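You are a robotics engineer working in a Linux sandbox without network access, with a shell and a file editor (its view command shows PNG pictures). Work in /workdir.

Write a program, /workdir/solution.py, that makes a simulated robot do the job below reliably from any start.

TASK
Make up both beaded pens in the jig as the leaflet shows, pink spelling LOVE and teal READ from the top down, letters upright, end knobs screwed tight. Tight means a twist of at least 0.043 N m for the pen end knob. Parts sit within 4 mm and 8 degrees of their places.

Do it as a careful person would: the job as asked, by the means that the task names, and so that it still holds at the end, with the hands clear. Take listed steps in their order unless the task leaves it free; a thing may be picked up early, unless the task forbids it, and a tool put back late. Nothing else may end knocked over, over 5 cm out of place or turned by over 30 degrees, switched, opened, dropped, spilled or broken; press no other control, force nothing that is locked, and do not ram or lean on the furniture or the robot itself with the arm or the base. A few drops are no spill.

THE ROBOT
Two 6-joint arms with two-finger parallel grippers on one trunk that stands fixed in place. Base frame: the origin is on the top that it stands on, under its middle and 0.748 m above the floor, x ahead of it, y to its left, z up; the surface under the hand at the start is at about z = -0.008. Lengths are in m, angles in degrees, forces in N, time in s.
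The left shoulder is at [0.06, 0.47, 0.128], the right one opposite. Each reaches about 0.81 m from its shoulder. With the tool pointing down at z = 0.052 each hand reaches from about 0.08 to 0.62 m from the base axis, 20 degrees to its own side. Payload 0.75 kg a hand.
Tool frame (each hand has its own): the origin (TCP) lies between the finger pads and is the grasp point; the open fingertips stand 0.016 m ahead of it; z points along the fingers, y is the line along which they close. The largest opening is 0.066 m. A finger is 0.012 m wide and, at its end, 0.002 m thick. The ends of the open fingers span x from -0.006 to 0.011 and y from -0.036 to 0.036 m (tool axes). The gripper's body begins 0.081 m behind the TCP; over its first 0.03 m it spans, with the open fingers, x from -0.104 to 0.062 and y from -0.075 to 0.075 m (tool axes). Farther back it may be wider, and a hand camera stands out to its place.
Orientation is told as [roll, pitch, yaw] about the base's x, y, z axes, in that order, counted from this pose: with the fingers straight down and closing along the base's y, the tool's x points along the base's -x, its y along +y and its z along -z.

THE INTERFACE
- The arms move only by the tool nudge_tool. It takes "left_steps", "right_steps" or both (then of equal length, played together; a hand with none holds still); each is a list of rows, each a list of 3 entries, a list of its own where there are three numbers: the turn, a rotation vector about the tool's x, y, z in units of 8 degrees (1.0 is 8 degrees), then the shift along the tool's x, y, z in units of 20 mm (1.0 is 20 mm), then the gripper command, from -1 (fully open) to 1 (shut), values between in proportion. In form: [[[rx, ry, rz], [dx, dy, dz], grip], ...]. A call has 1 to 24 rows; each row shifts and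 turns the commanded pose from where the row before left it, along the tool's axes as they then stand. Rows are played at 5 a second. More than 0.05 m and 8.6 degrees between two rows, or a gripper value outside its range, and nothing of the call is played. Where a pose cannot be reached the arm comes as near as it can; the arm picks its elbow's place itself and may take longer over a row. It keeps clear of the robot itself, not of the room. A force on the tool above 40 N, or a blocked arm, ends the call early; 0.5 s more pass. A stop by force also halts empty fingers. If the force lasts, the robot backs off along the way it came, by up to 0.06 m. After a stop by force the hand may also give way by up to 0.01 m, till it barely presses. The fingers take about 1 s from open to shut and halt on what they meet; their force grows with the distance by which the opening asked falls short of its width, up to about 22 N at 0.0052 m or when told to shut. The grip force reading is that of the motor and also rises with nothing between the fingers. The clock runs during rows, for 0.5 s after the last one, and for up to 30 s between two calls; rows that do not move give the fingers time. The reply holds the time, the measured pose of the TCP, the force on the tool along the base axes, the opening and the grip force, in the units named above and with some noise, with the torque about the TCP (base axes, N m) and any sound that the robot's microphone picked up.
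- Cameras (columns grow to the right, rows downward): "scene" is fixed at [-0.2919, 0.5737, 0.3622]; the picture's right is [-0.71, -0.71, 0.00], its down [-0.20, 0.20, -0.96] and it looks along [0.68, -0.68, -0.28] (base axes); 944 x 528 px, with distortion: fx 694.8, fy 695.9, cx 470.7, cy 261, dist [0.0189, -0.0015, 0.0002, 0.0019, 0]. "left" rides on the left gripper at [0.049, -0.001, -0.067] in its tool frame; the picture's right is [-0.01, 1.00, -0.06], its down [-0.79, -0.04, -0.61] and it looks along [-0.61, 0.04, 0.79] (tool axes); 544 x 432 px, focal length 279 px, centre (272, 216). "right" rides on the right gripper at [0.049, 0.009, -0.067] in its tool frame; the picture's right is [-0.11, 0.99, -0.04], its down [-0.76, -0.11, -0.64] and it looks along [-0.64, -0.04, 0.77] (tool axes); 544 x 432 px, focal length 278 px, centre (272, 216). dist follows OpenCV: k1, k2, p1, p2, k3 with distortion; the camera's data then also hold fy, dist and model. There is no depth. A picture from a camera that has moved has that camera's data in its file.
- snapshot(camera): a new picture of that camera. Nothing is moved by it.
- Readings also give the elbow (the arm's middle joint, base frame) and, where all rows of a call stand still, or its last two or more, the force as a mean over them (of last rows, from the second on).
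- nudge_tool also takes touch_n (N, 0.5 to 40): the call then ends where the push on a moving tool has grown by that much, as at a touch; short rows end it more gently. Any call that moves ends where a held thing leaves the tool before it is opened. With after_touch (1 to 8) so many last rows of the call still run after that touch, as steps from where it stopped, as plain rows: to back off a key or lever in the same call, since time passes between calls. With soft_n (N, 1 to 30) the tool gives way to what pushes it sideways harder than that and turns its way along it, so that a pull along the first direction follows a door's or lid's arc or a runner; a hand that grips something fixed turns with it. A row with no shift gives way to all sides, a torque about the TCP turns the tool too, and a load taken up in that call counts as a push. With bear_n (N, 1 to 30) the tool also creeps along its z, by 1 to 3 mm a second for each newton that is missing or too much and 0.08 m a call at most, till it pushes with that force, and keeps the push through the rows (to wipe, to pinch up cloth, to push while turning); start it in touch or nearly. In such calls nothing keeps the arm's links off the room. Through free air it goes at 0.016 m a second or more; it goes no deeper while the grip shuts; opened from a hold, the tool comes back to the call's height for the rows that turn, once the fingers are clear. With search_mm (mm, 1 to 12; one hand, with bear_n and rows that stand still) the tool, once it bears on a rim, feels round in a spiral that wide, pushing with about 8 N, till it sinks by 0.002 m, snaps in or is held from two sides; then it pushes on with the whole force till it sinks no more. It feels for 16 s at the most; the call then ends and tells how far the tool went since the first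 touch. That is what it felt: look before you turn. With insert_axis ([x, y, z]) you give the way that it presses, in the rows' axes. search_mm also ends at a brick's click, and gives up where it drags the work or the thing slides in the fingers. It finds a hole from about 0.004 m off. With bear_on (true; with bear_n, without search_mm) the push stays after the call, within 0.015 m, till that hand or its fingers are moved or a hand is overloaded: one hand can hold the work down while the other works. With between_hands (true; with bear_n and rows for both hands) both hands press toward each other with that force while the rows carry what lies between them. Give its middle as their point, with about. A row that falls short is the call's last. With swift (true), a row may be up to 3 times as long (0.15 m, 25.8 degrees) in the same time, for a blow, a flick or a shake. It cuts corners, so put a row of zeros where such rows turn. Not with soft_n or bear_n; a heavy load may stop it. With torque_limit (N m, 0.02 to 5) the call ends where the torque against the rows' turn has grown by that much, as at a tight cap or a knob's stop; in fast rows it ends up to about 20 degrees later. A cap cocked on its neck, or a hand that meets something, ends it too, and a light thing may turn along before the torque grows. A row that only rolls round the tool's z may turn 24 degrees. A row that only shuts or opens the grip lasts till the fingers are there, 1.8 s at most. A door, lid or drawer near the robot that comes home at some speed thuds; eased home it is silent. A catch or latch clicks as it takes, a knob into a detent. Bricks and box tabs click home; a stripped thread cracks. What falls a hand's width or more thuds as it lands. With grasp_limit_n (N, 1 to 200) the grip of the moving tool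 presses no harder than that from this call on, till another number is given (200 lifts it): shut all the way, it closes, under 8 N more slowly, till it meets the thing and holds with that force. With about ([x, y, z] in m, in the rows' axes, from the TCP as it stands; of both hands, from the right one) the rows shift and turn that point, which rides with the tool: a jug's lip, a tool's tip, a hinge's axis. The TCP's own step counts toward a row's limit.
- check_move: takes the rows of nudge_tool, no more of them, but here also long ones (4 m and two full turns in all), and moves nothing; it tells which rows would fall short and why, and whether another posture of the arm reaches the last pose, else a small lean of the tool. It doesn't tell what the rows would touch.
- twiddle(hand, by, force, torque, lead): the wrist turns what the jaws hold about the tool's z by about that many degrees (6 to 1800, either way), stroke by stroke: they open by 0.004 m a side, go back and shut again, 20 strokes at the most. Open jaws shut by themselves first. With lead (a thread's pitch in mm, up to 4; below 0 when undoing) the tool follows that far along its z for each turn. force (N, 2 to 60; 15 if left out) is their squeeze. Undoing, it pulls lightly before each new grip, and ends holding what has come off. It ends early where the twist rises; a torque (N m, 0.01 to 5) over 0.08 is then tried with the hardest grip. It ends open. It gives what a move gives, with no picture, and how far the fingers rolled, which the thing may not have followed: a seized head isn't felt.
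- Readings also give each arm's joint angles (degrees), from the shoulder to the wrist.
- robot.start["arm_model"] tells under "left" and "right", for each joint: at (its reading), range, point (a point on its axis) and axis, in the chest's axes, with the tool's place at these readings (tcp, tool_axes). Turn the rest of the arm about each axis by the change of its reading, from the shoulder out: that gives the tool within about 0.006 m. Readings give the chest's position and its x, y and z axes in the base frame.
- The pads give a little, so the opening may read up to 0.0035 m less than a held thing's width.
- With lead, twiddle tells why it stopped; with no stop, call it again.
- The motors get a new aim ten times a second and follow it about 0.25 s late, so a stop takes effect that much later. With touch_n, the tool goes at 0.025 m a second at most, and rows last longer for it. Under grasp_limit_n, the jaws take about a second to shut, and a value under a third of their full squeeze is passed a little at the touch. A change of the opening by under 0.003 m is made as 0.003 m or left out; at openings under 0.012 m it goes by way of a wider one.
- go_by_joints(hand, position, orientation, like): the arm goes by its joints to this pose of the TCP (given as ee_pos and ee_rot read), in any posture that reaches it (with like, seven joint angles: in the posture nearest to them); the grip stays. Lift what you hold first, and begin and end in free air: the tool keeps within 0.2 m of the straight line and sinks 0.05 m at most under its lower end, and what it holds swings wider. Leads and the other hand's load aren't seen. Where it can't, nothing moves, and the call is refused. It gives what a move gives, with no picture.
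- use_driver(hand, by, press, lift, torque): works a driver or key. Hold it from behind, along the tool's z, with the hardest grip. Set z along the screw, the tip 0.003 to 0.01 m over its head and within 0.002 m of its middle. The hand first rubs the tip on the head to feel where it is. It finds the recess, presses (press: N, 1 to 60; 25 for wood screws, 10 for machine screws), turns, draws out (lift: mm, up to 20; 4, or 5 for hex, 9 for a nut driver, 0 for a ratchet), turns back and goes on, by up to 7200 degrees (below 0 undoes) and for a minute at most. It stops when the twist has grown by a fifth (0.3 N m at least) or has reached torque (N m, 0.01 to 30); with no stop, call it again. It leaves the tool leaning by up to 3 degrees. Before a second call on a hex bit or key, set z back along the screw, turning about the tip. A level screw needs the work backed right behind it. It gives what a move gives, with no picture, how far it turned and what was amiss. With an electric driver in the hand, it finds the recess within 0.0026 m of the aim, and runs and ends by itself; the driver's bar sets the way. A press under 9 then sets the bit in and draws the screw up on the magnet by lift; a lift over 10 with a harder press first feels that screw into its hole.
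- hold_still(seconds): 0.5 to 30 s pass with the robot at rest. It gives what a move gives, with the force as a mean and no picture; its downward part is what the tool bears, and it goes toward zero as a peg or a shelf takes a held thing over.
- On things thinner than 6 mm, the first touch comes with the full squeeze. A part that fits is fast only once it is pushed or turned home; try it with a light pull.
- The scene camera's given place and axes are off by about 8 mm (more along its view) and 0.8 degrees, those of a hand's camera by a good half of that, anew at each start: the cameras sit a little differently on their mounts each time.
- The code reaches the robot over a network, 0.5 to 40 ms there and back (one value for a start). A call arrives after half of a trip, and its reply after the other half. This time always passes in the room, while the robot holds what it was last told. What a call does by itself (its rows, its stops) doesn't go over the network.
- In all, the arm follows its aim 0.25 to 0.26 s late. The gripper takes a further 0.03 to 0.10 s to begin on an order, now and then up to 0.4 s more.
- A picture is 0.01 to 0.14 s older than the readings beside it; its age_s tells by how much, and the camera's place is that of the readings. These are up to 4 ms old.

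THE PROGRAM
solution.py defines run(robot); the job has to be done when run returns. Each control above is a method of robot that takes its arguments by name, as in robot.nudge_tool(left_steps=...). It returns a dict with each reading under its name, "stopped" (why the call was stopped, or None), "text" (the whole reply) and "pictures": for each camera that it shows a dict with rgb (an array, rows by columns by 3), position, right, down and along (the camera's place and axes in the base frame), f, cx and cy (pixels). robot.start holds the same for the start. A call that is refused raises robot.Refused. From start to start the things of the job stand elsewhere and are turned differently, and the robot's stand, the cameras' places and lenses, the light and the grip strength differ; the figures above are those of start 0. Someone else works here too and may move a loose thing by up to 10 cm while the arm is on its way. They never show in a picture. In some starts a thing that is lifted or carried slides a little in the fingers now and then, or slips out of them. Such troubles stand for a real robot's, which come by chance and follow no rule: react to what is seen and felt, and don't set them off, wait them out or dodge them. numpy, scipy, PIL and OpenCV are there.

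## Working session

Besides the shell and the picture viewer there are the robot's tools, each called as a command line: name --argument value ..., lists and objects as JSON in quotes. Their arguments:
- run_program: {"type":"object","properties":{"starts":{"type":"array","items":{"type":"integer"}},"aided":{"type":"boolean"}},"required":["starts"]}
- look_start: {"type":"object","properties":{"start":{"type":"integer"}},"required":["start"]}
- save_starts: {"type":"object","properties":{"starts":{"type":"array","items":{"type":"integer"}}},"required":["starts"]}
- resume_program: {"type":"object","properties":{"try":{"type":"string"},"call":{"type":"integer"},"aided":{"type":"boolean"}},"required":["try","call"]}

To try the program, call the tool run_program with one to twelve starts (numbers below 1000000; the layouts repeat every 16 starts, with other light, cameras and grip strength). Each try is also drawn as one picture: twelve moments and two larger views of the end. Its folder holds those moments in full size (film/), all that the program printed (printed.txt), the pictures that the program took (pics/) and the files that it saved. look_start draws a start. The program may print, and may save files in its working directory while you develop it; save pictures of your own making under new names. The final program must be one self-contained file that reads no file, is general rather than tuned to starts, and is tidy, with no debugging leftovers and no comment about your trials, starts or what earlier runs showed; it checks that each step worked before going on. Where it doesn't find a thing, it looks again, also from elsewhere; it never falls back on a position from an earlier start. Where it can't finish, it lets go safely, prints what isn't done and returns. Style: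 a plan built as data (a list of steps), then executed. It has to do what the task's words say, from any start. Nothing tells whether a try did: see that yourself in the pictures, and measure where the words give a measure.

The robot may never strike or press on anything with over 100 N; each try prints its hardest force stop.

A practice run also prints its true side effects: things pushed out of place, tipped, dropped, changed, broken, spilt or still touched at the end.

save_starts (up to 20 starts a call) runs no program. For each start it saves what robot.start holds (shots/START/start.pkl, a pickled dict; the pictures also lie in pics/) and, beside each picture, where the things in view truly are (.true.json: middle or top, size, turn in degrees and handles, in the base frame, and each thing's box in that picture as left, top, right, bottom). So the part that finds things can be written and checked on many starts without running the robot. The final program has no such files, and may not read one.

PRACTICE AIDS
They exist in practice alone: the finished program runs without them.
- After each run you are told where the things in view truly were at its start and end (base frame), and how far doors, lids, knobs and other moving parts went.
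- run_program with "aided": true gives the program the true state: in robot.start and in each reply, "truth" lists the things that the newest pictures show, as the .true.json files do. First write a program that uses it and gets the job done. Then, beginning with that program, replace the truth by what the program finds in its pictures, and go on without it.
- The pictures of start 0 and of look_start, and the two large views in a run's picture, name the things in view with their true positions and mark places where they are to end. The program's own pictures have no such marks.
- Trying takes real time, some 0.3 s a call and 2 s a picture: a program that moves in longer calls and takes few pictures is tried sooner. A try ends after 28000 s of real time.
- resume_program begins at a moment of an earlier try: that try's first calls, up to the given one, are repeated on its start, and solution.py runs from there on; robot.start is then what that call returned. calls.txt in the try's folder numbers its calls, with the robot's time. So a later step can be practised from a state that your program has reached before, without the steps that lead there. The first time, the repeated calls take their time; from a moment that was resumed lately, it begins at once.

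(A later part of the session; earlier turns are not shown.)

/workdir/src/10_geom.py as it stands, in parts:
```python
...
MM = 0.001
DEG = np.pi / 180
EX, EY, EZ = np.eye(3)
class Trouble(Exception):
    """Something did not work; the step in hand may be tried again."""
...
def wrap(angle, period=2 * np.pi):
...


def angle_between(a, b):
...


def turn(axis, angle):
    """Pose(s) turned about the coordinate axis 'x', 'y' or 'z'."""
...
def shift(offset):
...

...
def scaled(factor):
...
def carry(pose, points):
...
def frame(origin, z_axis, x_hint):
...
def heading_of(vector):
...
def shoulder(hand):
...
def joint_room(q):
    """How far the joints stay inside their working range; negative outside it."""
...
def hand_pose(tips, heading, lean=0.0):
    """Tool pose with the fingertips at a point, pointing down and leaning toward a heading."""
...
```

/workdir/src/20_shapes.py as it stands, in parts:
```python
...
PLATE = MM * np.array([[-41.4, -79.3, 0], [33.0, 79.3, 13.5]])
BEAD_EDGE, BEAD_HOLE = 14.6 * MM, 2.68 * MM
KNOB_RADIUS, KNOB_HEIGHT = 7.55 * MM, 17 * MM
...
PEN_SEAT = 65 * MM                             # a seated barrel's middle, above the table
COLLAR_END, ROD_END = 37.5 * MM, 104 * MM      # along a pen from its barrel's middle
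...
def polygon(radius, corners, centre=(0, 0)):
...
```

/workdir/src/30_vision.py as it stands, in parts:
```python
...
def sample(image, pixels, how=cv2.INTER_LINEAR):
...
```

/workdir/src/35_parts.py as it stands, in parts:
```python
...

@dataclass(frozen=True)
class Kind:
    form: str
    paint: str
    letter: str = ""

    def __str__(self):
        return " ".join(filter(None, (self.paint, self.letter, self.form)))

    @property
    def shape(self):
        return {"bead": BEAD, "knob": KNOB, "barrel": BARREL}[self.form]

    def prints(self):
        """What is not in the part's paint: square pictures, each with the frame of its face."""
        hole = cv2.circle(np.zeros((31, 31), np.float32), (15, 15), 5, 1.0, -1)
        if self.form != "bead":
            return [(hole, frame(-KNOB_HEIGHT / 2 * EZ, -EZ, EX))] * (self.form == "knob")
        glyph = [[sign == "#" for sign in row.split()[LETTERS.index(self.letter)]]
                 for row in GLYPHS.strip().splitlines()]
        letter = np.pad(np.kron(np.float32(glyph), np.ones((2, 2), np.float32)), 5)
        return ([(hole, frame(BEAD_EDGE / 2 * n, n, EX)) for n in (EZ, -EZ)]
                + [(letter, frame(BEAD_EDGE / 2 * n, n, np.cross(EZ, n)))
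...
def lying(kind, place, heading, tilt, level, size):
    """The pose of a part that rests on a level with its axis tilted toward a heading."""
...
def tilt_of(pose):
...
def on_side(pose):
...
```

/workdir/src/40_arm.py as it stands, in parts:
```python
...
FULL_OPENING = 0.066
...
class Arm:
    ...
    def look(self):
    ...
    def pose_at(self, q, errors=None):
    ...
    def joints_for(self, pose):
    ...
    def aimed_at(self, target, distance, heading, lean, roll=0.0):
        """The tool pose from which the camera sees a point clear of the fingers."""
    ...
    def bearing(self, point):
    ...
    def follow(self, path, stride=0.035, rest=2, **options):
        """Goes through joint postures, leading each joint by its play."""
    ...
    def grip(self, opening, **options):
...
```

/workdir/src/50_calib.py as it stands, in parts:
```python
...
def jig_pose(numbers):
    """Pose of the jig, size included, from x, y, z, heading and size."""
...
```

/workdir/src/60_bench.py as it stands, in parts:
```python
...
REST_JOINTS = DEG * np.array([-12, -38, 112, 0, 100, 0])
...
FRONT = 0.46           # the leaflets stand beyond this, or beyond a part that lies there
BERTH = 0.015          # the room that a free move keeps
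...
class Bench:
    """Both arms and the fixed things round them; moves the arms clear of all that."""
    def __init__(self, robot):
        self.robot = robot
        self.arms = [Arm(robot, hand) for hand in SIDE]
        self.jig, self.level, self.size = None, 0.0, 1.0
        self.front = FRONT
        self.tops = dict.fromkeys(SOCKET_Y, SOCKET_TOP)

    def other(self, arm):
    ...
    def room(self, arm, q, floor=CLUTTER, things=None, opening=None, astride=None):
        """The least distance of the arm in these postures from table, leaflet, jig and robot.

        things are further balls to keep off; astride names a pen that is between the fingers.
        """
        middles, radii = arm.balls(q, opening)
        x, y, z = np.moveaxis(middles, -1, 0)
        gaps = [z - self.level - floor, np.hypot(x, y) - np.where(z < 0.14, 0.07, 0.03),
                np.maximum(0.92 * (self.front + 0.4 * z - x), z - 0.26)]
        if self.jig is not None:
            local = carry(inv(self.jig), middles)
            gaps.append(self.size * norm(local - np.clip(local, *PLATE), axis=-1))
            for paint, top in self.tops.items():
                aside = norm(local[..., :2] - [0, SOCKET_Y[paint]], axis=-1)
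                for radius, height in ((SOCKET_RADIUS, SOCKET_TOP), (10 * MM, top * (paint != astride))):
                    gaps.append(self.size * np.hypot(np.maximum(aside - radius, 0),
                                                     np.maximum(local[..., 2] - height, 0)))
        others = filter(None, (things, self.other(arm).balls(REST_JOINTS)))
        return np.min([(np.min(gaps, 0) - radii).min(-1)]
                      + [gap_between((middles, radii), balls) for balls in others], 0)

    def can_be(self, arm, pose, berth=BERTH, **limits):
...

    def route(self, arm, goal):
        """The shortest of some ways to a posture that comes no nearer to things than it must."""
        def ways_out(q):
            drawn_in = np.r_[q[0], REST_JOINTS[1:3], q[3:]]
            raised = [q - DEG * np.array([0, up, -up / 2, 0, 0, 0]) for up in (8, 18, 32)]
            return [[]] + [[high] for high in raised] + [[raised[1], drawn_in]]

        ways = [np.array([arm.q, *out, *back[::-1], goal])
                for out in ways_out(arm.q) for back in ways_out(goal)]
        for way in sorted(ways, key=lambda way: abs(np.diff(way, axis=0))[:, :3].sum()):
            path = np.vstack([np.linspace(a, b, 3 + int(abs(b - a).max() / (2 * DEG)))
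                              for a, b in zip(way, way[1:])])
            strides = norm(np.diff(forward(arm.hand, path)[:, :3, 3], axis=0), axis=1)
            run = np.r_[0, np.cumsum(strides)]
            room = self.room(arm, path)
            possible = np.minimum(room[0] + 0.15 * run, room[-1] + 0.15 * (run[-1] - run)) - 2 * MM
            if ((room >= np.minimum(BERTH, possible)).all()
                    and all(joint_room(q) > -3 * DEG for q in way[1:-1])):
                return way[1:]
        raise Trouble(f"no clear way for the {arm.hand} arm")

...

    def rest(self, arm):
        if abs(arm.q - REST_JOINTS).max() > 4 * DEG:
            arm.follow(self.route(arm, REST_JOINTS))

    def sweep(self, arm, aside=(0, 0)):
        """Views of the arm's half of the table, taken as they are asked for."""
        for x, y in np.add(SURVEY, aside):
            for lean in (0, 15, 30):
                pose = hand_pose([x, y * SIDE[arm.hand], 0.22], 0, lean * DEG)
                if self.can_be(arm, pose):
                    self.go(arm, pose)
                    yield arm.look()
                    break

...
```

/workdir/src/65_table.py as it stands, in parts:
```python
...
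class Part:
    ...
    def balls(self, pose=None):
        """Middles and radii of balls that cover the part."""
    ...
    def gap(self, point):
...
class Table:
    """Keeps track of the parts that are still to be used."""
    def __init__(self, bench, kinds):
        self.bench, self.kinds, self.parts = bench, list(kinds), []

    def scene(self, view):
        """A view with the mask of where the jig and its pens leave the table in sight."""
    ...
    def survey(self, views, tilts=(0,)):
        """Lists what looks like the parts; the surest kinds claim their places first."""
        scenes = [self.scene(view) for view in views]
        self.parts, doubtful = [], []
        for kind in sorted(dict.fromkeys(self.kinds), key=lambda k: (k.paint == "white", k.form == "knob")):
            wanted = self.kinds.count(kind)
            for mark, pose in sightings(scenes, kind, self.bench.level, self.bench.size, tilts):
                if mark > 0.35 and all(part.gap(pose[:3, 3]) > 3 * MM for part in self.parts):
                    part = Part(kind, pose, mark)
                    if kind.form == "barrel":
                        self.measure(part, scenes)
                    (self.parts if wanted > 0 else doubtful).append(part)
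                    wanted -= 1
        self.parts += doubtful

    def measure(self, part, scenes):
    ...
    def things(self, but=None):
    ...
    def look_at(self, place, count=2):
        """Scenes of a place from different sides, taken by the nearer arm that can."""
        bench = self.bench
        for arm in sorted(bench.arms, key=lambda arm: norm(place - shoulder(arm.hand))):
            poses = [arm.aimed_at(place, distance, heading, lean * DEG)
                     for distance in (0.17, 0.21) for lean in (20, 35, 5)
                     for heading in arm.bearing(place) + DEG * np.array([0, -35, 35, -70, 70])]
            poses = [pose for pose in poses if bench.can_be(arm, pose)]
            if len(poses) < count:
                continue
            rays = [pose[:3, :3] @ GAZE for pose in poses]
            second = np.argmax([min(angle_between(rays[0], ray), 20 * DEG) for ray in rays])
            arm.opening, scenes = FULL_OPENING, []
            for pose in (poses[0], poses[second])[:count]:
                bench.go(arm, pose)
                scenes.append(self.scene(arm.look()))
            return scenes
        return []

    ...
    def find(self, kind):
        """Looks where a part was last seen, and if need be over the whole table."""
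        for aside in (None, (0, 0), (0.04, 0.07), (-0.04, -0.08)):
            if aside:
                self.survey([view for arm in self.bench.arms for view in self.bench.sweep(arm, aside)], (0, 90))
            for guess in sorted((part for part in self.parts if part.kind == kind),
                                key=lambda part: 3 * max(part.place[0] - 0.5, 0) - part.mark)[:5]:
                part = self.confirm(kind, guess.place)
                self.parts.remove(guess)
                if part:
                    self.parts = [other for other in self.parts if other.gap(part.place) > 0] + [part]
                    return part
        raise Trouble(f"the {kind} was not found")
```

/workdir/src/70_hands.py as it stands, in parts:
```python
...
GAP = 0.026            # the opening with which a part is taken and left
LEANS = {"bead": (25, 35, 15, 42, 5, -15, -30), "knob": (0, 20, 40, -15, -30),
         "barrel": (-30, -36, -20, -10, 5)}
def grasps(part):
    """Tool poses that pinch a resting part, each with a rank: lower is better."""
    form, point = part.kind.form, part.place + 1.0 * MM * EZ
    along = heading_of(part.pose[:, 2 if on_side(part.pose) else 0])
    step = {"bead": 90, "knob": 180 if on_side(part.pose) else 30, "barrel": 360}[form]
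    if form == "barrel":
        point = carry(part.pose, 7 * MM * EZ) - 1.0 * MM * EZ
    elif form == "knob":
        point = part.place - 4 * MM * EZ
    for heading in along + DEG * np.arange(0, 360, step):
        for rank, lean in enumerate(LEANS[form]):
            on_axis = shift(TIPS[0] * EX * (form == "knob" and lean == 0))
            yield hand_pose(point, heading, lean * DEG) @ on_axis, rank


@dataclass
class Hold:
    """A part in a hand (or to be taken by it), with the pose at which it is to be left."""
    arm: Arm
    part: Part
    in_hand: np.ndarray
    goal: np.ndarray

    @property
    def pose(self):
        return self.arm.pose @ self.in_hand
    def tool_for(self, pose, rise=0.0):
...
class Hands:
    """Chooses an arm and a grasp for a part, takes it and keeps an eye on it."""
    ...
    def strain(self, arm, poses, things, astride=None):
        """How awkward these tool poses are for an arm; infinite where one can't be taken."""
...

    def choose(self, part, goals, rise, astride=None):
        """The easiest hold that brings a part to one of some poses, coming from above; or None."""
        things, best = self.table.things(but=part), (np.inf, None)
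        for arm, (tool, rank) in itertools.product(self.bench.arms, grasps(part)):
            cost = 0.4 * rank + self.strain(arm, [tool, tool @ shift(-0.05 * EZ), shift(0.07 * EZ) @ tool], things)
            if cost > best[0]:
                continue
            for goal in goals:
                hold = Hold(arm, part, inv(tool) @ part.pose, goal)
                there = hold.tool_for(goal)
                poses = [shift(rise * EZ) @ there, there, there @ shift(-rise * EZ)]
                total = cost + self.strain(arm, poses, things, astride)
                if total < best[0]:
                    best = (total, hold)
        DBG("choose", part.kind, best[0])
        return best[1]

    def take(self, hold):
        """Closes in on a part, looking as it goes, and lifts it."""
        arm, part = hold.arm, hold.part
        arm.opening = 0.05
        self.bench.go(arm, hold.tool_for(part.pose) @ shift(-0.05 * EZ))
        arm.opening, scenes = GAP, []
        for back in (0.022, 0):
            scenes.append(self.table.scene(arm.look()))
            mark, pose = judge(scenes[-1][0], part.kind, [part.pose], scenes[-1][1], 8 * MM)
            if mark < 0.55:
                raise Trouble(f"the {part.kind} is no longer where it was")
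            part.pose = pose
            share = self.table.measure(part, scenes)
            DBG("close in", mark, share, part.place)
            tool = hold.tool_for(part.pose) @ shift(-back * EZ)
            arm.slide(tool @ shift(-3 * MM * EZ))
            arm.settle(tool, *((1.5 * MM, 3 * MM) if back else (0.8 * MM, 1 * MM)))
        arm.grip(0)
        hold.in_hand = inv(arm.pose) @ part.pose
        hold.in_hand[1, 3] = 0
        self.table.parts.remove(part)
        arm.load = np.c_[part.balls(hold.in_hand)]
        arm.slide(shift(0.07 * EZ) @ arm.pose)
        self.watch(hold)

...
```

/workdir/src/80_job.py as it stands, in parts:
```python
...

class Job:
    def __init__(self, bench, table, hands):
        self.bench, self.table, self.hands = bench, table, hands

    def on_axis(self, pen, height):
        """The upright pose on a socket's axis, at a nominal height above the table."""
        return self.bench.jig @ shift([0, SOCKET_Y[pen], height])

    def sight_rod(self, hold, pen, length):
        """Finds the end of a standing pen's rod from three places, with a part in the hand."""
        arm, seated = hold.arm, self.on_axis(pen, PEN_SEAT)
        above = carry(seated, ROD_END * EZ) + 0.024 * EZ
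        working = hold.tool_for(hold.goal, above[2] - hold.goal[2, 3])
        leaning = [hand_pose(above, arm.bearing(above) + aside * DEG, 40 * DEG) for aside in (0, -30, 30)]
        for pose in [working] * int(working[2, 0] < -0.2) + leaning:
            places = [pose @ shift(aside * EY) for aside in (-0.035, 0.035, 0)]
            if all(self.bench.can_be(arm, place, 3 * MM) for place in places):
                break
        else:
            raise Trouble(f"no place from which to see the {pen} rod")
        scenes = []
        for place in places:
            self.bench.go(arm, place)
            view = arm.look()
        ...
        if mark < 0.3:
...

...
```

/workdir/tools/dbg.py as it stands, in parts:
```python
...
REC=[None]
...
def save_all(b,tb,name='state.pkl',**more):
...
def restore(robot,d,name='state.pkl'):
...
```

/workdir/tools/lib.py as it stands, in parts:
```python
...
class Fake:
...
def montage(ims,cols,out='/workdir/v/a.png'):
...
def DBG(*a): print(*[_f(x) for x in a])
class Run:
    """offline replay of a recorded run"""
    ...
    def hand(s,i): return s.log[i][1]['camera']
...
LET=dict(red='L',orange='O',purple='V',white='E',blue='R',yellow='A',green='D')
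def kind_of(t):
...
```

resume_program --try "015_start4" --call 247 --aided true

```text
start 4: the program ran to its end; ended at 456 s after 95 calls; force stops 0; side effects: none; picture: runs/018_start4/film.png
truly, at the start (base frame, m): pink pen barrel middle [0.281, 0.126, 0.01], turned 83.0 degrees; white letter bead middle [0.433, -0.151, 0.001], turned -36.0 degrees; purple letter bead middle [0.462, -0.226, 0.001], turned -148.0 degrees; orange letter bead middle [0.424, -0.198, 0.001], turned -47.0 degrees; red letter bead middle [0.457, -0.09, 0.001], turned -52.0 degrees; teal pen barrel middle [0.325, 0.117, 0.011], turned -98.0 degrees; green letter bead middle [0.408, -0.288, 0.001], turned 65.0 degrees; yellow letter bead middle [0.278, -0.012, 0.001], turned 68.0 degrees; white letter bead middle [0.471, -0.128, 0.001], turned -130.0 degrees; blue letter bead middle [0.302, -0.092, 0.001], turned -114.0 degrees; pen end knob middle [0.42, -0.116, 0.002], turned -136.0 degrees; pen end knob middle [0.527, 0.114, 0.002], turned 34.0 degrees; pen rest middle [0.305, 0.126, 0.001], turned -97.0 degrees; leaflet middle [0.61, -0.166, 0.121], turned -97.0 degrees; flower type block middle [0.362, 0.283, 0.005], turned -48.0 degrees; letter b type block middle [0.428, 0.325, 0.005], turned -50.0 degrees
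truly, at the end (base frame, m): pink pen barrel middle [0.358, -0.089, 0.082], turned -36.0 degrees; white letter bead middle [0.433, -0.151, 0.001], turned -36.0 degrees; purple letter bead middle [0.462, -0.226, 0.001], turned -148.0 degrees; orange letter bead middle [0.424, -0.198, 0.001], turned -47.0 degrees; red letter bead middle [0.457, -0.09, 0.001], turned -52.0 degrees; teal pen barrel middle [0.352, -0.169, 0.081], turned 84.0 degrees; green letter bead middle [0.352, -0.169, 0.098], turned -8.0 degrees; yellow letter bead middle [0.352, -0.169, 0.113], turned 84.0 degrees; white letter bead middle [0.471, -0.128, 0.001], turned -130.0 degrees; blue letter bead middle [0.302, -0.092, 0.001], turned -114.0 degrees; pen end knob middle [0.42, -0.116, 0.002], turned -136.0 degrees; pen end knob middle [0.527, 0.114, 0.002], turned 34.0 degrees; leaflet middle [0.61, -0.166, 0.121], turned -97.0 degrees; letter x type block middle [0.312, 0.474, 0.005], turned -128.0 degrees; letter l type block middle [0.285, 0.416, 0.006], turned -133.0 degrees; letter i type block middle [0.371, 0.457, 0.006], turned -62.0 degrees
CRASH
```

```bash
cd /workdir && sed '/SAVED beads/q' runs/018_start4/dbg.txt | grep  "rod\|TRUE\|choose\|Err" | cut -c1-170; sed -n '/SAVED beads/,$p' runs/018_start4/dbg.txt | cut -c1-700
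```

```text
#8 rod [-3.4 -2.4 -0.9] 0.533
#40 TRUE green letter bead [0.351 -0.17 0.099] -8. 2 (0.091 0.106)
#40 TRUE teal pen barrel [0.351 -0.17 0.082] 84. 2 (0.007 0.156)
#44 choose yellow A bead 3.514
#64 rod [-2.2 -2.7 0.] 0.487
#91 TRUE yellow letter bead [0.352 -0.169 0.113] 84. 0 (0.106 0.12)
#91 TRUE teal pen barrel [0.352 -0.169 0.081] 84. 0 (0.007 0.156)
#95 choose purple V bead inf
AttributeError: 'NoneType' object has no attribute 'arm'
```

```bash
cd /workdir && cat >> tools/lib.py <<'EOF'
KINDS=[Kind('barrel','pink'),Kind('barrel','teal')]+[Kind('bead',c,l) for c,l in LET.items()]+[Kind('bead','white','E')]+[Kind('knob','gold')]*2
def layout(s):
    jig,T=pickle.load(open('/workdir/tools/layouts.pkl','rb'))[s]
    if s==14: jig[:2]=.37,-.11
    if s==4: jig[3]=-.11
    b=Bench(Fake([pickle.load(open(f'/workdir/shots/{s}/start.pkl','rb'))]));b.jig,b.level,b.size=jig_pose(jig),jig[2],jig[4]
    tb=Table(b,KINDS);rest=[t for t in T if 'rest' in t['name']][0]
    for t in T:
        k=kind_of(t)
        if not k: continue
        if k.form=='barrel':
            h=wrap(rest['yaw']+90,180)-90;P=lying(k,t['centre'],h*DEG,90*DEG,b.level+.011,b.size)@shift(-.0265*EZ)
        else: P=lying(k,t['centre'],t['yaw']*DEG,0,b.level,b.size)
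        tb.parts.append(Part(k,P,1))
    return b,tb
EOF
cat > tools/t16.py <<'EOF'
exec(open('/workdir/tools/lib.py').read())
b,tb=layout(4);H=Hands(b,tb);b.front=.5;b.tops=dict(pink=.172,teal=.172)
part=[p for p in tb.parts if p.kind.paint=='purple'][0];a=b.arms[1];th=tb.things(but=part)
for tool,rank in grasps(part):
    qs=np.array([a.joints_for(p) for p in [tool, tool @ shift(-0.05 * EZ), shift(0.07 * EZ) @ tool]])
    DBG(round(heading_of(-tool[:,0])/DEG),LEANS['bead'][rank],qs[0]/DEG//1,[joint_room(q)/DEG//1 for q in qs],b.room(a,qs,-2*MM,th,GAP)/MM//1,b.room(a,qs,-2*MM,None,GAP)/MM//1)
EOF
python tools/t16.py
```

```text
-58 25 [41. 33. 85. -27. 67. 111.] (33. 36. 39.) [7. 5. 27.] [7. 5. 27.]
-58 35 [45. 36. 84. -36. 72. 118.] (30. 32. 36.) [-4. -16. 10.] [-4. -16. 10.]
-58 15 [37. 31. 86. -17. 64. 103.] (35. 39. 40.) [8. 30. 42.] [8. 30. 42.]
-58 42 [48. 39. 83. -42. 76. 123.] (27. 29. 34.) [-29. -26. 0.] [-29. -26. 0.]
-58 5 [33. 30. 86. -6. 62. 93.] (36. 40. 41.) [8. 29. 34.] [8. 29. 34.]
-58 -15 [24. 32. 85. 16. 65. 74.] (34. 38. 40.) [-18. -6. 8.] [-18. -6. 8.]
-58 -30 [18. 35. 83. 30. 71. 63.] (31. 33. 36.) [-42. -38. -16.] [-42. -38. -16.]
32 25 [31. 18. 111. 0. 24. -2.] (10. 16. 22.) [7. 17. 22.] [7. 17. 22.]
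32 35 [30. 16. 119. 3. 8. -5.] (-6. -1. 7.) [6. 21. 17.] [6. 21. 17.]
32 15 [31. 22. 101. 0. 40. -2.] (26. 33. 37.) [8. 22. 31.] [8. 22. 31.]
32 42 [30. 16. 125. 168. 3. -170.] (-11. -13. -5.) [6. 29. 17.] [6. 29. 17.]
32 5 [31. 27. 91. 0. 55. -1.] (39. 43. 44.) [-7. 15. 19.] [-7. 15. 19.]
32 -15 [31. 42. 67. -1. 85. -1.] (24. 24. 25.) [-53. -45. -27.] [-53. -45. -27.]
32 -30 [31. 57. 42. -1. 110. -1.] (9. -13. -1.) [-84. -81. -58.] [-84. -81. -58.]
122 25 [20. 33. 84. 26. 68. -113.] (33. 36. 38.) [-19. -12. 7.] [-19. -12. 7.]
122 35 [16. 37. 83. 35. 73. -120.] (29. 32. 35.) [-30. -29. -4.] [-30. -29. -4.]
122 15 [24. 31. 86. 16. 64. -105.] (35. 38. 40.) [-8. 4. 18.] [-8. 4. 18.]
122 42 [14. 39. 81. 40. 77. -124.] (27. 28. 33.) [-38. -40. -12.] [-38. -40. -12.]
122 5 [29. 30. 86. 5. 62. -96.] (36. 40. 41.) [2. 18. 28.] [2. 18. 28.]
122 -15 [38. 31. 86. -17. 64. -77.] (35. 38. 40.) [8. -3. 12.] [8. -3. 12.]
122 -30 [44. 35. 84. -32. 70. -64.] (31. 34. 37.) [-12. -29. -12.] [-12. -29. -12.]
-148 25 [31. 50. 54. -1. 100. 179.] (-12. -12. -12.) [-25. -25. 1.] [-25. -25. 1.]
-148 35 [31. 62. 34. -1. 118. 179.] (-12. -13. -12.) [-44. -36. -18.] [-44. -36. -18.]
-148 15 [31. 41. 69. -1. 84. 179.] (-12. -12. -12.) [-11. -4. 15.] [-11. -4. 15.]
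-148 42 [31. 75. 11. -1. 135. 179.] (-15. -18. -21.) [-60. -46. -29.] [-60. -46. -29.]
-148 5 [31. 33. 81. -1. 69. 179.] (-12. -12. -12.) [3. 18. 29.] [3. 18. 29.]
-148 -15 [31. 21. 103. 0. 39. 178.] (-11. -11. -12.) [8. 20. 27.] [8. 20. 27.]
-148 -30 [31. 17. 117. 1. 15. 177.] (-10. -10. -11.) [7. 19. 17.] [7. 19. 17.]
```

```bash
cd /workdir && grep "confirm purple" runs/018_start4/dbg.txt; cat > tools/t17.py <<'EOF'
exec(open('/workdir/tools/lib.py').read())
R=Run('015_start4')
for k,P,m in R.state['parts']: DBG(Kind(**k),P[:3,3],m,tilt_of(P)/DEG//1)
EOF
python tools/t17.py
```

```text
#95 confirm purple V bead [0.465 -0.226 0.002] 0.812 0.817 ()
red L bead [0.459 -0.09 0.002] 0.774 0.
orange O bead [0.426 -0.197 0.002] 0.657 0.
purple V bead [0.464 -0.227 0.002] 0.633 0.
blue R bead [0.304 -0.093 0.002] 0.733 0.
yellow A bead [0.28 -0.012 0.002] 0.757 0.
gold knob [0.422 -0.116 0.003] 0.749 0.
gold knob [0.531 0.117 0.003] 0.739 90.
white E bead [0.436 -0.151 0.002] 0.808 0.
white E bead [0.473 -0.128 0.002] 0.787 0.
red L bead [0.366 0.281 0.002] 0.499 90.
yellow A bead [0.42 -0.113 0.002] 0.416 0.
gold knob [0.435 0.43 0.003] 0.475 90.
gold knob [0.479 0.377 0.003] 0.394 90.
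gold knob [0.3 0.345 0.003] 0.366 90.
white E bead [0.592 -0.092 0.002] 0.718 90.
white E bead [0.6 -0.056 0.002] 0.711 90.
white E bead [0.545 -0.131 0.002] 0.684 90.
white E bead [0.551 0.049 0.002] 0.657 90.
white E bead [0.161 0.358 0.002] 0.654 90.
white E bead [0.597 -0.004 0.002] 0.591 0.
white E bead [0.219 -0.658 0.002] 0.576 90.
white E bead [0.533 -0.219 0.002] 0.559 90.
white E bead [0.54 -0.098 0.002] 0.543 90.
white E bead [0.566 -0.022 0.002] 0.537 0.
white E bead [0.45 -0.227 0.002] 0.512 90.
white E bead [0.539 -0.303 0.002] 0.507 90.
white E bead [0.344 0.64 0.002] 0.501 90.
white E bead [0.518 -0.107 0.002] 0.471 90.
white E bead [0.329 0.479 0.002] 0.47 0.
white E bead [0.507 -0.173 0.002] 0.465 90.
white E bead [0.518 0.117 0.002] 0.456 90.
white E bead [0.505 -0.188 0.002] 0.455 90.
white E bead [0.348 0.156 0.002] 0.43 0.
white E bead [0.359 0.449 0.002] 0.425 90.
white E bead [0.423 0.447 0.002] 0.42 90.
white E bead [0.39 -0.163 0.002] 0.4 90.
white E bead [0.386 -0.199 0.002] 0.4 90.
white E bead [0.054 -0.01 0.002] 0.4 90.
white E bead [0.348 0.291 0.002] 0.367 90.
```

```bash
cd /workdir && python - <<'EOF'
p='src/65_table.py';s=open(p).read()
s=s.replace("self.bench, self.kinds, self.parts = bench, list(kinds), []","self.bench, self.kinds = bench, list(kinds)\n        self.parts, self.doubtful = [], []")
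s=s.replace("self.parts, doubtful = [], []\n        for kind","self.parts, self.doubtful = [], []\n        for kind").replace("else doubtful).append","else self.doubtful).append").replace("        self.parts += doubtful\n","")
s=s.replace('''            for guess in sorted((part for part in self.parts if part.kind == kind),''','''            for guess in sorted((part for part in self.parts + self.doubtful if part.kind == kind),''')
s=s.replace("                self.parts.remove(guess)\n","                (self.parts if guess in self.parts else self.doubtful).remove(guess)\n")
open(p,'w').write(s)
EOF
sed -i "s/    b.front=.5;/    b.front=.5;tb.parts=tb.parts[:9];/" exp/e7.py; python tools/build.py exp/e7.py
```

```text
(no output)
```

resume_program --try "015_start4" --call 247 --aided true

```text
start 4: the program ran to its end; ended at 576 s after 246 calls; force stops 0; side effects: none; picture: runs/019_start4/film.png
truly, at the start (base frame, m): pink pen barrel middle [0.281, 0.126, 0.01], turned 83.0 degrees; white letter bead middle [0.433, -0.151, 0.001], turned -36.0 degrees; purple letter bead middle [0.462, -0.226, 0.001], turned -148.0 degrees; orange letter bead middle [0.424, -0.198, 0.001], turned -47.0 degrees; red letter bead middle [0.457, -0.09, 0.001], turned -52.0 degrees; teal pen barrel middle [0.325, 0.117, 0.011], turned -98.0 degrees; green letter bead middle [0.408, -0.288, 0.001], turned 65.0 degrees; yellow letter bead middle [0.278, -0.012, 0.001], turned 68.0 degrees; white letter bead middle [0.471, -0.128, 0.001], turned -130.0 degrees; blue letter bead middle [0.302, -0.092, 0.001], turned -114.0 degrees; pen end knob middle [0.42, -0.116, 0.002], turned -136.0 degrees; pen end knob middle [0.527, 0.114, 0.002], turned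 34.0 degrees; pen rest middle [0.305, 0.126, 0.001], turned -97.0 degrees; leaflet middle [0.61, -0.166, 0.121], turned -97.0 degrees; flower type block middle [0.362, 0.283, 0.005], turned -48.0 degrees; letter b type block middle [0.428, 0.325, 0.005], turned -50.0 degrees
truly, at the end (base frame, m): pink pen barrel middle [0.358, -0.089, 0.082], turned -36.0 degrees; white letter bead middle [0.433, -0.151, 0.001], turned -36.0 degrees; purple letter bead middle [0.351, -0.169, 0.127], turned -97.0 degrees; orange letter bead middle [0.424, -0.198, 0.001], turned -47.0 degrees; red letter bead middle [0.457, -0.09, 0.001], turned -52.0 degrees; teal pen barrel middle [0.351, -0.169, 0.081], turned 84.0 degrees; green letter bead middle [0.352, -0.169, 0.098], turned -7.0 degrees; yellow letter bead middle [0.351, -0.169, 0.113], turned 83.0 degrees; white letter bead middle [0.471, -0.128, 0.001], turned -130.0 degrees; blue letter bead middle [0.351, -0.169, 0.142], turned -7.0 degrees; pen end knob middle [0.42, -0.116, 0.002], turned -136.0 degrees; pen end knob middle [0.527, 0.114, 0.002], turned 34.0 degrees; leaflet middle [0.61, -0.166, 0.121], turned -97.0 degrees; letter x type block middle [0.312, 0.474, 0.005], turned -128.0 degrees; letter l type block middle [0.285, 0.416, 0.006], turned -133.0 degrees; letter i type block middle [0.371, 0.457, 0.006], turned -62.0 degrees
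CRASH
```

```bash
cd /workdir && sed '/SAVED beads/q' runs/019_start4/dbg.txt | grep  "rod\|TRUE\|choose\|Err" | cut -c1-170; sed -n '/SAVED beads/,$p' runs/019_start4/dbg.txt | cut -c1-700
```

```text
#8 rod [-3.4 -2.3 -0.9] 0.529
#51 TRUE green letter bead [0.351 -0.169 0.099] -7. 0 (0.091 0.106)
#51 TRUE teal pen barrel [0.351 -0.169 0.082] 84. 0 (0.007 0.156)
#55 choose yellow A bead 3.55
#89 rod [-0.4 0.7 -0.8] 0.495
#127 TRUE yellow letter bead [0.351 -0.169 0.113] 83. 0 (0.106 0.12)
#127 TRUE teal pen barrel [0.352 -0.169 0.081] 84. 0 (0.007 0.156)
#131 choose purple V bead 3.643
#157 rod [0.1 0.2 0.] 0.485
#190 TRUE purple letter bead [0.352 -0.169 0.127] -97. 0 (0.12 0.134)
#190 TRUE teal pen barrel [0.352 -0.169 0.081] 84. 0 (0.007 0.156)
#194 choose blue R bead 5.043
#213 rod [0.2 0. 0.3] 0.636
#246 TRUE blue letter bead [0.351 -0.169 0.142] -7. 0 (0.134 0.149)
#246 TRUE teal pen barrel [0.351 -0.169 0.081] 84. 0 (0.007 0.156)
#246 SAVED beads.pkl
#246 Traceback (most recent call last):
  File "solution.py", line 1561, in run
    try: _run(r)
         ~~~~^^^
  File "solution.py", line 1545, in run
    part=tb.confirm(Kind('knob','gold'),np.array([.42,-.116,0]));tb.parts=[p for p in tb.parts if p.gap(part.place)>0]+[part]
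  File "solution.py", line 1267, in confirm
    scenes = self.look_at(place)
  File "solution.py", line 1259, in look_at
    bench.go(arm, pose)
    ~~~~~~~~^^^^^^^^^^^
  File "solution.py", line 1105, in go
    arm.follow(self.route(arm, arm.joints_for(pose)))
               ~~~~~~~~~~^^^^^^^^^^^^^^^^^^^^^^^^^^^
  File "solution.py", line 1100, in route
    raise Trouble(f"no clear way for the {arm.hand} arm")
<run_path>.Trouble: no clear way for the right arm
```

```bash
cd /workdir && python - <<'EOF'
p='src/60_bench.py';s=open(p).read()
old=s[s.index("    def route(self"):s.index("    def rest(self")]
new='''    def leg(self, arm, start, end):
        """Postures from one to another, closer together where room is short, and the least room."""
        path = np.linspace(start, end, 3 + int(abs(end - start).max() / (1.5 * DEG)))
        room = self.room(arm, path)
        strides = norm(np.diff(arm.balls(path)[0], axis=0), axis=-1).max(1)
        rows = np.r_[0, np.cumsum(strides / np.clip(0.8 * room[1:], 0.005, 0.04))]
        at = np.interp(np.linspace(0, rows[-1], int(rows[-1]) + 2)[1:], rows,
                       np.linspace(0, 1, len(path)))
        return list(start + np.outer(at, end - start)), room.min()

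    def route(self, arm, goal):
        """The quickest of some ways to a posture that come no nearer to things than they must."""
        def ways_out(q):
            pose = arm.pose_at(q)
            raised = [q - DEG * np.array([0, up, -up / 2, 0, 0, 0]) for up in (8, 18, 32)]
            raised += [arm.joints_for(shift(up * EZ) @ pose @ shift(-back * EZ))
                       for up, back in ((0.05, 0), (0.13, 0), (0, 0.06), (0.08, 0.08))]
            return [q] + [high for high in raised if joint_room(high) > min(joint_room(q), 0) - 3 * DEG]

        firsts = [(q, self.leg(arm, arm.q, q)) for q in ways_out(arm.q)]
        lasts = [(q, self.leg(arm, q, goal)) for q in ways_out(goal)]
        needed = min(8 * MM, self.room(arm, np.array([arm.q, goal])).min() - 1 * MM)
        for over in ([], [np.r_[q[0], REST_JOINTS[1:3], q[3:]] for q in (arm.q, goal)]):
            ways = []
            for (out, first), (back, last) in itertools.product(firsts, lasts):
                stops = [out, *over, back]
                legs = [first, *(self.leg(arm, a, b) for a, b in zip(stops, stops[1:])), last]
                if min(room for _, room in legs) > needed:
                    ways.append([q for path, _ in legs for q in path])
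                    if min(room for _, room in legs) > BERTH:
                        break
            if ways:
                return min(ways, key=len)
        raise Trouble(f"no clear way for the {arm.hand} arm")

    def go(self, arm, pose, opening=None):
        """Takes an arm to a pose, with its fingers as narrow as may be; the other one makes way."""
        self.rest(self.other(arm))
        if opening and opening < arm.opening:
            arm.grip(opening)
        arm.follow(self.route(arm, arm.joints_for(pose)))
        if opening and opening > arm.opening:
            arm.grip(opening)

'''
s=s.replace(old,new)
s=s.replace('''                    self.go(arm, pose)
                    yield''','''                    self.go(arm, pose, FULL_OPENING)
                    yield''').replace("if self.can_be(arm, pose):\n                    self.go","if self.can_be(arm, pose, opening=FULL_OPENING):\n                    self.go")
open(p,'w').write(s)
p='src/65_table.py';s=open(p).read()
s=s.replace("if bench.can_be(arm, pose)]","if bench.can_be(arm, pose, opening=0.05)]").replace("arm.opening, scenes = FULL_OPENING, []","scenes = []").replace("bench.go(arm, pose)\n","bench.go(arm, pose, 0.05)\n")
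open(p,'w').write(s)
p='src/70_hands.py';s=open(p).read()
s=s.replace('''        arm.opening = 0.05
        self.bench.go(arm, hold.tool_for(part.pose) @ shift(-0.05 * EZ))
        arm.opening, scenes = GAP, []
''','''        self.bench.go(arm, hold.tool_for(part.pose) @ shift(-0.05 * EZ), GAP)
        scenes = []
''')
open(p,'w').write(s)
s=open('exp/e7.py').read()
a=s.index("    b.front=.5");e=s.index("    LEANS")
s=s[:a].replace("'015_start4')","'019_start4','beads.pkl')")+"    b.front=.5\n"+s[e:]
open('exp/e8.py','w').write(s)
EOF
python tools/build.py exp/e8.py; cat > tools/t17.py <<'EOF'
exec(open('/workdir/tools/lib.py').read())
R=Run('019_start4','beads.pkl');b=R.bench;b.tops=R.state['tops'];a=b.arms[1];b.front=.5
tb=Table(b,KINDS);tb.parts=[Part(Kind(**k),p,m) for k,p,m in R.state['parts']];H=Hands(b,tb);J=Job(b,tb,H)
part=[p for p in tb.parts if p.kind.form=='knob'][0];LEANS['knob']=(0,)
t=time.time();h=H.choose(part,[J.on_axis('teal',.172)@turn('z',k*30*DEG) for k in range(12)],.02,'teal');print(time.time()-t)
for g in (a.aimed_at(part.place,.17,a.bearing(part.place),.35),h.tool_for(part.pose)@shift(-.05*EZ)):
    t=time.time();w=b.route(a,a.joints_for(g));DBG(len(w),b.room(a,np.array(w))/MM//1,time.time()-t)
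EOF
python tools/t17.py
```

```text
choose gold knob inf
0.1158761978149414
Traceback (most recent call last):
  File "/workdir/tools/t17.py", line 6, in <module>
    for g in (a.aimed_at(part.place,.17,a.bearing(part.place),.35),h.tool_for(part.pose)@shift(-.05*EZ)):
                                                                   ^^^^^^^^^^
AttributeError: 'NoneType' object has no attribute 'tool_for'
```

resume_program --try "019_start4" --call 493 --aided true

```text
start 4: the program ran to its end; ended at 586 s after 7 calls; force stops 0; side effects: none; picture: runs/020_start4/film.png
truly, at the start (base frame, m): pink pen barrel middle [0.281, 0.126, 0.01], turned 83.0 degrees; white letter bead middle [0.433, -0.151, 0.001], turned -36.0 degrees; purple letter bead middle [0.462, -0.226, 0.001], turned -148.0 degrees; orange letter bead middle [0.424, -0.198, 0.001], turned -47.0 degrees; red letter bead middle [0.457, -0.09, 0.001], turned -52.0 degrees; teal pen barrel middle [0.325, 0.117, 0.011], turned -98.0 degrees; green letter bead middle [0.408, -0.288, 0.001], turned 65.0 degrees; yellow letter bead middle [0.278, -0.012, 0.001], turned 68.0 degrees; white letter bead middle [0.471, -0.128, 0.001], turned -130.0 degrees; blue letter bead middle [0.302, -0.092, 0.001], turned -114.0 degrees; pen end knob middle [0.42, -0.116, 0.002], turned -136.0 degrees; pen end knob middle [0.527, 0.114, 0.002], turned 34.0 degrees; pen rest middle [0.305, 0.126, 0.001], turned -97.0 degrees; leaflet middle [0.61, -0.166, 0.121], turned -97.0 degrees; flower type block middle [0.362, 0.283, 0.005], turned -48.0 degrees; letter b type block middle [0.428, 0.325, 0.005], turned -50.0 degrees
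truly, at the end (base frame, m): pink pen barrel middle [0.358, -0.089, 0.082], turned -36.0 degrees; white letter bead middle [0.433, -0.151, 0.001], turned -36.0 degrees; purple letter bead middle [0.351, -0.169, 0.127], turned -97.0 degrees; orange letter bead middle [0.424, -0.198, 0.001], turned -47.0 degrees; red letter bead middle [0.457, -0.09, 0.001], turned -52.0 degrees; teal pen barrel middle [0.351, -0.169, 0.081], turned 84.0 degrees; green letter bead middle [0.352, -0.169, 0.098], turned -7.0 degrees; yellow letter bead middle [0.351, -0.169, 0.113], turned 83.0 degrees; white letter bead middle [0.471, -0.128, 0.001], turned -130.0 degrees; blue letter bead middle [0.351, -0.169, 0.142], turned -7.0 degrees; pen end knob middle [0.42, -0.116, 0.002], turned -136.0 degrees; pen end knob middle [0.527, 0.114, 0.002], turned 34.0 degrees; leaflet middle [0.61, -0.166, 0.121], turned -97.0 degrees; letter x type block middle [0.312, 0.474, 0.005], turned -128.0 degrees; letter l type block middle [0.285, 0.416, 0.006], turned -133.0 degrees; letter i type block middle [0.371, 0.457, 0.006], turned -62.0 degrees
CRASH
```

```bash
cd /workdir; tail -2 runs/019_start4/calls.txt; cut -c1-800 runs/020_start4/dbg.txt
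```

```text
492 575.9 s nudge_tool
493 576.0 s snapshot
#7 confirm gold knob [0.423 -0.116 0.003] 0.828 0.838 (0.001 0.417)
#7 choose gold knob inf
#7 Traceback (most recent call last):
  File "solution.py", line 1573, in run
    try: _run(r)
         ~~~~^^^
  File "solution.py", line 1558, in run
    h=H.choose(part,[J.on_axis('teal',.172)@turn('z',k*30*DEG) for k in range(12)],.02,'teal');a=h.arm
                                                                                                 ^^^^^
AttributeError: 'NoneType' object has no attribute 'arm'
```

```bash
cd /workdir && python - <<'EOF'
p='src/60_bench.py';s=open(p).read()
s=s.replace("        self.front = FRONT\n","        self.open_places = [np.zeros(3)]\n")
s=s.replace('''        gaps = [z - self.level - floor, np.hypot(x, y) - np.where(z < 0.14, 0.07, 0.03),
                np.maximum(0.92 * (self.front + 0.4 * z - x), z - 0.26)]
''','''        front = np.max([place[0] + 0.035 - 0.4 * abs(y - place[1]) for place in self.open_places], 0)
        gaps = [z - self.level - floor, np.hypot(x, y) - np.where(z < 0.14, 0.07, 0.03),
                np.maximum(0.92 * (np.maximum(front, FRONT) + 0.4 * z - x), z - 0.26)]
''')
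open(p,'w').write(s)

p='src/65_table.py';s=open(p).read()
s=s.replace('''other.gap(part.place) > 0] + [part]
''','''other.gap(part.place) > 0] + [part]
                    self.bench.open_places.append(part.place.copy())
''')
s=s.replace('''        scenes = [self.scene(view) for view in views]
        self.parts''','''        self.overview = scenes = [self.scene(view) for view in views]
        self.parts''').replace("self.parts, self.doubtful = [], []\n\n","self.overview, self.parts, self.doubtful = [], [], []\n\n")
s=s.rstrip()+'''

    def bare(self, spot, scenes):
        """Whether these views show nothing but table round a spot."""
        grid = spot + np.c_[np.mgrid[-32:33:1.5, -32:33:1.5].reshape(2, -1).T * MM, np.zeros(44 ** 2)]
        busy = []
        for view, clear in scenes:
            pixels = view.pixels(grid)
            if sample(clear, pixels).mean() > 0.9:
                slope = norm([sample(image, pixels) for image in view.slopes], axis=(0, 2))
                busy.append(np.mean(slope > 0.08 * np.median(sample(view.rgb, pixels))))
        DBG("bare", spot, busy)
        return min(busy, default=1) < 0.004

    def free_spots(self):
        """Places to put a part down, those that both arms reach first."""
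        bench = self.bench
        spots = [np.array([x, y, bench.level]) for x in np.arange(0.16, 0.41, 0.04)
                 for y in np.arange(-0.32, 0.33, 0.04)]
        for spot in sorted(spots, key=lambda spot: norm(spot - [0.2, bench.jig[1, 3] / 4, 0])):
            local = carry(inv(bench.jig), spot)
            if (norm(local - np.clip(local, *PLATE)) > 0.06
                    and all(part.gap(spot) > 0.035 for part in self.parts) and self.bare(spot, self.overview)):
                yield spot


'''
open(p,'w').write(s)

p='src/70_hands.py';s=open(p).read()
s=s.replace('"knob": (0, 20, 40, -15, -30)','"knob": (0, 15, 30, 42, -15, -30)')
s=s.replace('''{"bead": 90, "knob": 180 if on_side(part.pose) else 30, "barrel": 360}[form]''','''360 if form == "barrel" else 180 if on_side(part.pose) else 90 if form == "bead" else 30''')
old=s[s.index("    def choose(self"):s.index("    def take(self")]
new='''    def choose(self, part, target):
        """The easiest hold that brings a part to a target, coming from above; or None."""
        things, best = self.table.things(but=part), (np.inf, None)
        for arm, (tool, rank) in itertools.product(self.bench.arms, grasps(part)):
            way_in = [tool, tool @ shift(-0.025 * EZ), tool @ shift(-0.05 * EZ), shift(0.01 * EZ) @ tool]
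            cost = 0.4 * rank + self.strain(arm, way_in, things)
            in_hand = inv(tool) @ part.pose
            for goal in target.goals(in_hand) if cost < best[0] else ():
                there = goal @ inv(in_hand)
                poses = [shift(target.rise * EZ) @ there, there, there @ shift(-target.rise * EZ)]
                total = cost + self.strain(arm, poses, things, target.pen)
                if total < best[0]:
                    best = (total, Hold(arm, part, in_hand, goal))
        DBG("choose", part.kind, best[0])
        return best[1]

    def put_down_at(self, spot, part):
        """The target of leaving a part at a spot: upright, or on its side if it is upside down."""
        wanted = 90 * DEG * (part.kind.form == "barrel" or tilt_of(part.pose) > 135 * DEG)

        def goals(in_hand):
            lean = min(DEG * np.arange(-34, 45), key=lambda lean: abs(
                tilt_of(hand_pose(spot, 0, lean) @ in_hand) - wanted))
            for heading in DEG * np.arange(0, 360, 30):
                pose = hand_pose(spot, heading, lean) @ in_hand
                pose[2, 3] += spot[2] - carry(pose, part.kind.shape.corners)[:, 2].min()
                if abs(tilt_of(pose) - wanted) < 17 * DEG:
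                    yield pose

        return Target(goals, 0.04)

    def choose_relay(self, part, target):
        """A hold that moves a part to a spot from where it can be brought to its target."""
        fallback = None
        for spot in itertools.islice(self.table.free_spots(), 25):
            hold = self.choose(part, self.put_down_at(spot, part))
            if hold:
                upright = lying(part.kind, spot, heading_of(hold.tool_for(hold.goal)[:, 1]), 0, spot[2], self.bench.size)
                if self.choose(Part(part.kind, hold.goal if on_side(hold.goal) else upright, 1), target):
                    return hold
            fallback = fallback or hold
        if not fallback:
            raise Trouble(f"no hand gets at the {part.kind}")
        return fallback

'''
s=s.replace(old,new)
s=s.replace('''@dataclass
class Hold:''','''@dataclass
class Target:
    """Where a part is to go."""
    goals: object           # gives the part's possible poses there for its pose in the hand
    rise: float             # the height from which it is lowered
    pen: str = None         # the pen that the fingers then straddle


@dataclass
class Hold:''')
open(p,'w').write(s)

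p='src/80_job.py';s=open(p).read()
s=s.replace('''class Job:''','''@dataclass(frozen=True)
class Step:
    action: str
    kind: Kind
    pen: str
    height: float           # of the part's middle above the table, nominal

    def __str__(self):
        return f"{self.action} the {self.kind} ({self.pen} pen)"


WORDS = {"pink": [("red", "L"), ("orange", "O"), ("purple", "V"), ("white", "E")],
         "teal": [("blue", "R"), ("white", "E"), ("yellow", "A"), ("green", "D")]}
STACK = PEN_SEAT + COLLAR_END
PLAN = ([Step("seat", Kind("barrel", pen), pen, PEN_SEAT) for pen in WORDS]
        + [Step("thread", Kind("bead", *WORDS[pen][3 - row]), pen, STACK + (row + 0.5) * BEAD_EDGE)
           for row in range(4) for pen in WORDS]
        + [Step("screw", Kind("knob", "gold"), pen, STACK + 4 * BEAD_EDGE + KNOB_HEIGHT / 2)
           for pen in WORDS])


class Job:''')
s=s.replace('''    def sight_rod(self''','''    def target(self, step):
        """The poses in which a step's part may end; a knob leans as far as the arm's reach needs."""
        pose = self.on_axis(step.pen, step.height)
        rise = {"seat": 0.06, "thread": PEN_SEAT + ROD_END - step.height + 0.024, "screw": 0.02}[step.action]
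        if step.action == "screw":
            place = pose[:3, 3]
            arm = min(self.bench.arms, key=lambda arm: norm(place - shoulder(arm.hand)))
            leaning = [shift(place) @ turn("z", arm.bearing(place)) @ turn("y", -lean * DEG) @ scaled(self.bench.size)
                       for lean in range(12)]
            high = shift((rise + 0.014) * EZ) @ turn("y", np.pi) @ scaled(1 / self.bench.size)
            pose = next((pose for pose in leaning if joint_room(arm.joints_for(pose @ high)) > 1.5 * DEG), pose)
        turns = {"seat": 6, "thread": 4, "screw": 12}[step.action]
        goals = [pose @ turn("z", 2 * np.pi * k / turns) for k in range(turns)]
        return Target(lambda in_hand: goals * int(step.action != "screw" or tilt_of(in_hand) > 175 * DEG), rise, step.pen)

    def sight_rod(self''')
open(p,'w').write(s)
EOF
cat > tools/t18.py <<'EOF'
exec(open('/workdir/tools/lib.py').read())
DBG=lambda *a:0
Table.bare=lambda s,p,sc:True
def desc(h):
    t=h.tool_for(h.part.pose);g=h.tool_for(h.goal);l=lambda t:round(np.arctan2(-t[2,0],-t[2,2])/DEG)
    return f'{h.arm.hand[0].upper()}{l(t)}'+(f'>{round(angle_between(g[:3,2],-EZ)/DEG)}' if abs(abs(l(t))-angle_between(g[:3,2],-EZ)/DEG)>.6 else '')
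for s in map(int,sys.argv[1:]) if sys.argv[1:] else range(16):
    b,tb=layout(s);H=Hands(b,tb);J=Job(b,tb,H);out=[];t0=time.time()
    for st in PLAN:
        ps=[p for p in tb.parts if p.kind==st.kind]
        if not ps: continue
        part=min(ps,key=lambda p:-p.place[1]);b.open_places.append(part.place);T=J.target(st);h=H.choose(part,T)
        if h: d=desc(h)
        else:
            try:
                h=H.choose_relay(part,T);d='*'+desc(h);part.pose=h.goal;h=H.choose(part,T);d+='/'+(desc(h) if h else 'XXX')
            except Trouble: d='XXXXX'
        out.append(st.kind.paint[:2]+':'+d);tb.parts.remove(part);b.tops[st.pen]=.18 if st.action=='screw' else .17
    print(s,*out,f'{time.time()-t0:.0f}s')
EOF
python tools/t18.py
```

```text
0 pi:L-30>60 te:L-30>60 wh:*R5/L25 gr:R25 pu:XXXXX ye:R35 or:R15 wh:R25 re:R25 bl:R15 go:*L0/R0>3 go:*L0/R0 2s
1 pi:R-30>60 te:R-30>60 wh:R15 gr:R25 pu:R15 ye:R25 or:R25 wh:R25 re:R-15 bl:R15 go:R0 go:*R15/R0 1s
2 pi:L-30>60 te:L-30>60 wh:L25 gr:R15 pu:L25 ye:R15 or:R25 wh:R25 re:R25 bl:R25 go:*L15/R0 go:*L15/R0 1s
3 pi:L-30>60 te:L-30>60 wh:R25 gr:R25 pu:L15 ye:R25 or:R25 wh:R25 re:*R5/L25 bl:L25 go:L0 go:*L0/R0 1s
4 pi:L-30>60 te:L-30>60 wh:R25 gr:R15 pu:R25 ye:R15 or:R5 wh:R5 re:XXXXX bl:R35 go:*L15/R0 go:R0 1s
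5 pi:L-30>60 te:L-20>70 wh:R25 gr:R25 pu:R25 ye:R25 or:XXXXX wh:R15 re:R25 bl:R25 go:R0 go:R0 1s
6 pi:L-30>60 te:L-30>60 wh:L25 gr:R25 pu:L15 ye:R25 or:L25 wh:R25 re:R25 bl:R25 go:*L15/L0 go:*L0/R0 2s
7 pi:L-20>70 te:L-30>60 wh:L15 gr:R25 pu:R-30 ye:R25 or:L25 wh:R25 re:R25 bl:R25 go:L0 go:R0 1s
8 pi:L-30>60 te:L-30>60 wh:L15 gr:R25 pu:R-30 ye:L15 or:R-30 wh:R15 re:R35 bl:R25 go:L0 go:*R15/L0>3 1s
9 pi:L-30>60 te:L-30>60 wh:L25 gr:R25 pu:L25 ye:R25 or:R15 wh:R25 re:L25 bl:R25 go:*L0/R0>4 go:*L0/R0 2s
10 pi:R-30>60 te:R-30>60 wh:R25 gr:R25 pu:R25 ye:R25 or:R25 wh:R15 re:R35 bl:R35 go:*L0/R0 go:*R15/R0 2s
11 pi:L-30>60 te:L-20>70 wh:XXXXX gr:R25 pu:R-15 ye:L15 or:XXXXX wh:XXXXX re:R25 bl:R25 go:L0 go:*L15/R0 3s
12 pi:L-30>60 te:L-30>60 wh:L25 gr:R25 pu:L15 ye:R25 or:R-30 wh:R25 re:XXXXX bl:R25 go:L0 go:*L0/XXX 14s
13 pi:L-30>60 te:L-30>60 wh:L25 gr:XXXXX pu:R15 ye:R25 or:R25 wh:R15 re:R25 bl:R25 go:L0>1 go:*L0/R0 2s
14 pi:L-30>60 te:L-30>60 wh:L35 gr:R15 pu:R25 ye:R25 or:L35 wh:R15 re:R15 bl:XXXXX go:*L0/R0 go:*L42/R0 2s
15 pi:L-30>60 te:L-20>70 wh:L25 gr:R25 pu:L35 or:R25 wh:R25 re:R25 bl:R25 go:L0 go:*L15/R0 1s
```

```bash
cd /workdir && cat > exp/e9.py <<'EOF'
def run(robot):
    b,tb,st=restore(robot,'013_start3','cal.pkl');a,o=b.arms
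    p=np.array([.3,.1,.2])
    b.go(a,hand_pose(p-.12*EZ,0,0),GAP)
    o.follow(b.route(o,o.joints_for(o.aimed_at(p+.07*EZ,.3,90*DEG,78*DEG))));marks=[]
    for h in (0,-90,90):
        a.follow([a.joints_for(hand_pose(p-.12*EZ,h*DEG,0))]);a.look();o.look();marks.append(len(REC[0].log)-1)
    save_all(b,tb,marks=marks)
EOF
python tools/build.py exp/e9.py; cat > tools/t19.py <<'EOF'
exec(open('/workdir/tools/lib.py').read())
R=Run('021_start3');b=R.bench;a,o=b.arms;ims=[]
for i in R.state['marks']:
    R.view(i-1);q=a.q.copy();v=R.view(i);im=np.clip(255*(v.rgb[...,::-1]/255)**.55,0,255).astype(np.uint8);im=cv2.resize(im,None,fx=2,fy=2,interpolation=cv2.INTER_CUBIC)
    m,r=a.balls(q)
    for c,rr in zip(m,r):
        C=carry(inv(v.pose),c)
        if C[2]>.05:
            F=frame(c,c-v.pose[:3,3],EX+.1);cv2.polylines(im,[np.int32(2*v.pixels(carry(F,np.c_[polygon(rr,24),np.zeros(24)]))+1)],True,(0,255,0))
    ims.append(im[::-1,::-1][:,290:800])
montage(ims,3)
EOF
```

```text
(no output)
```

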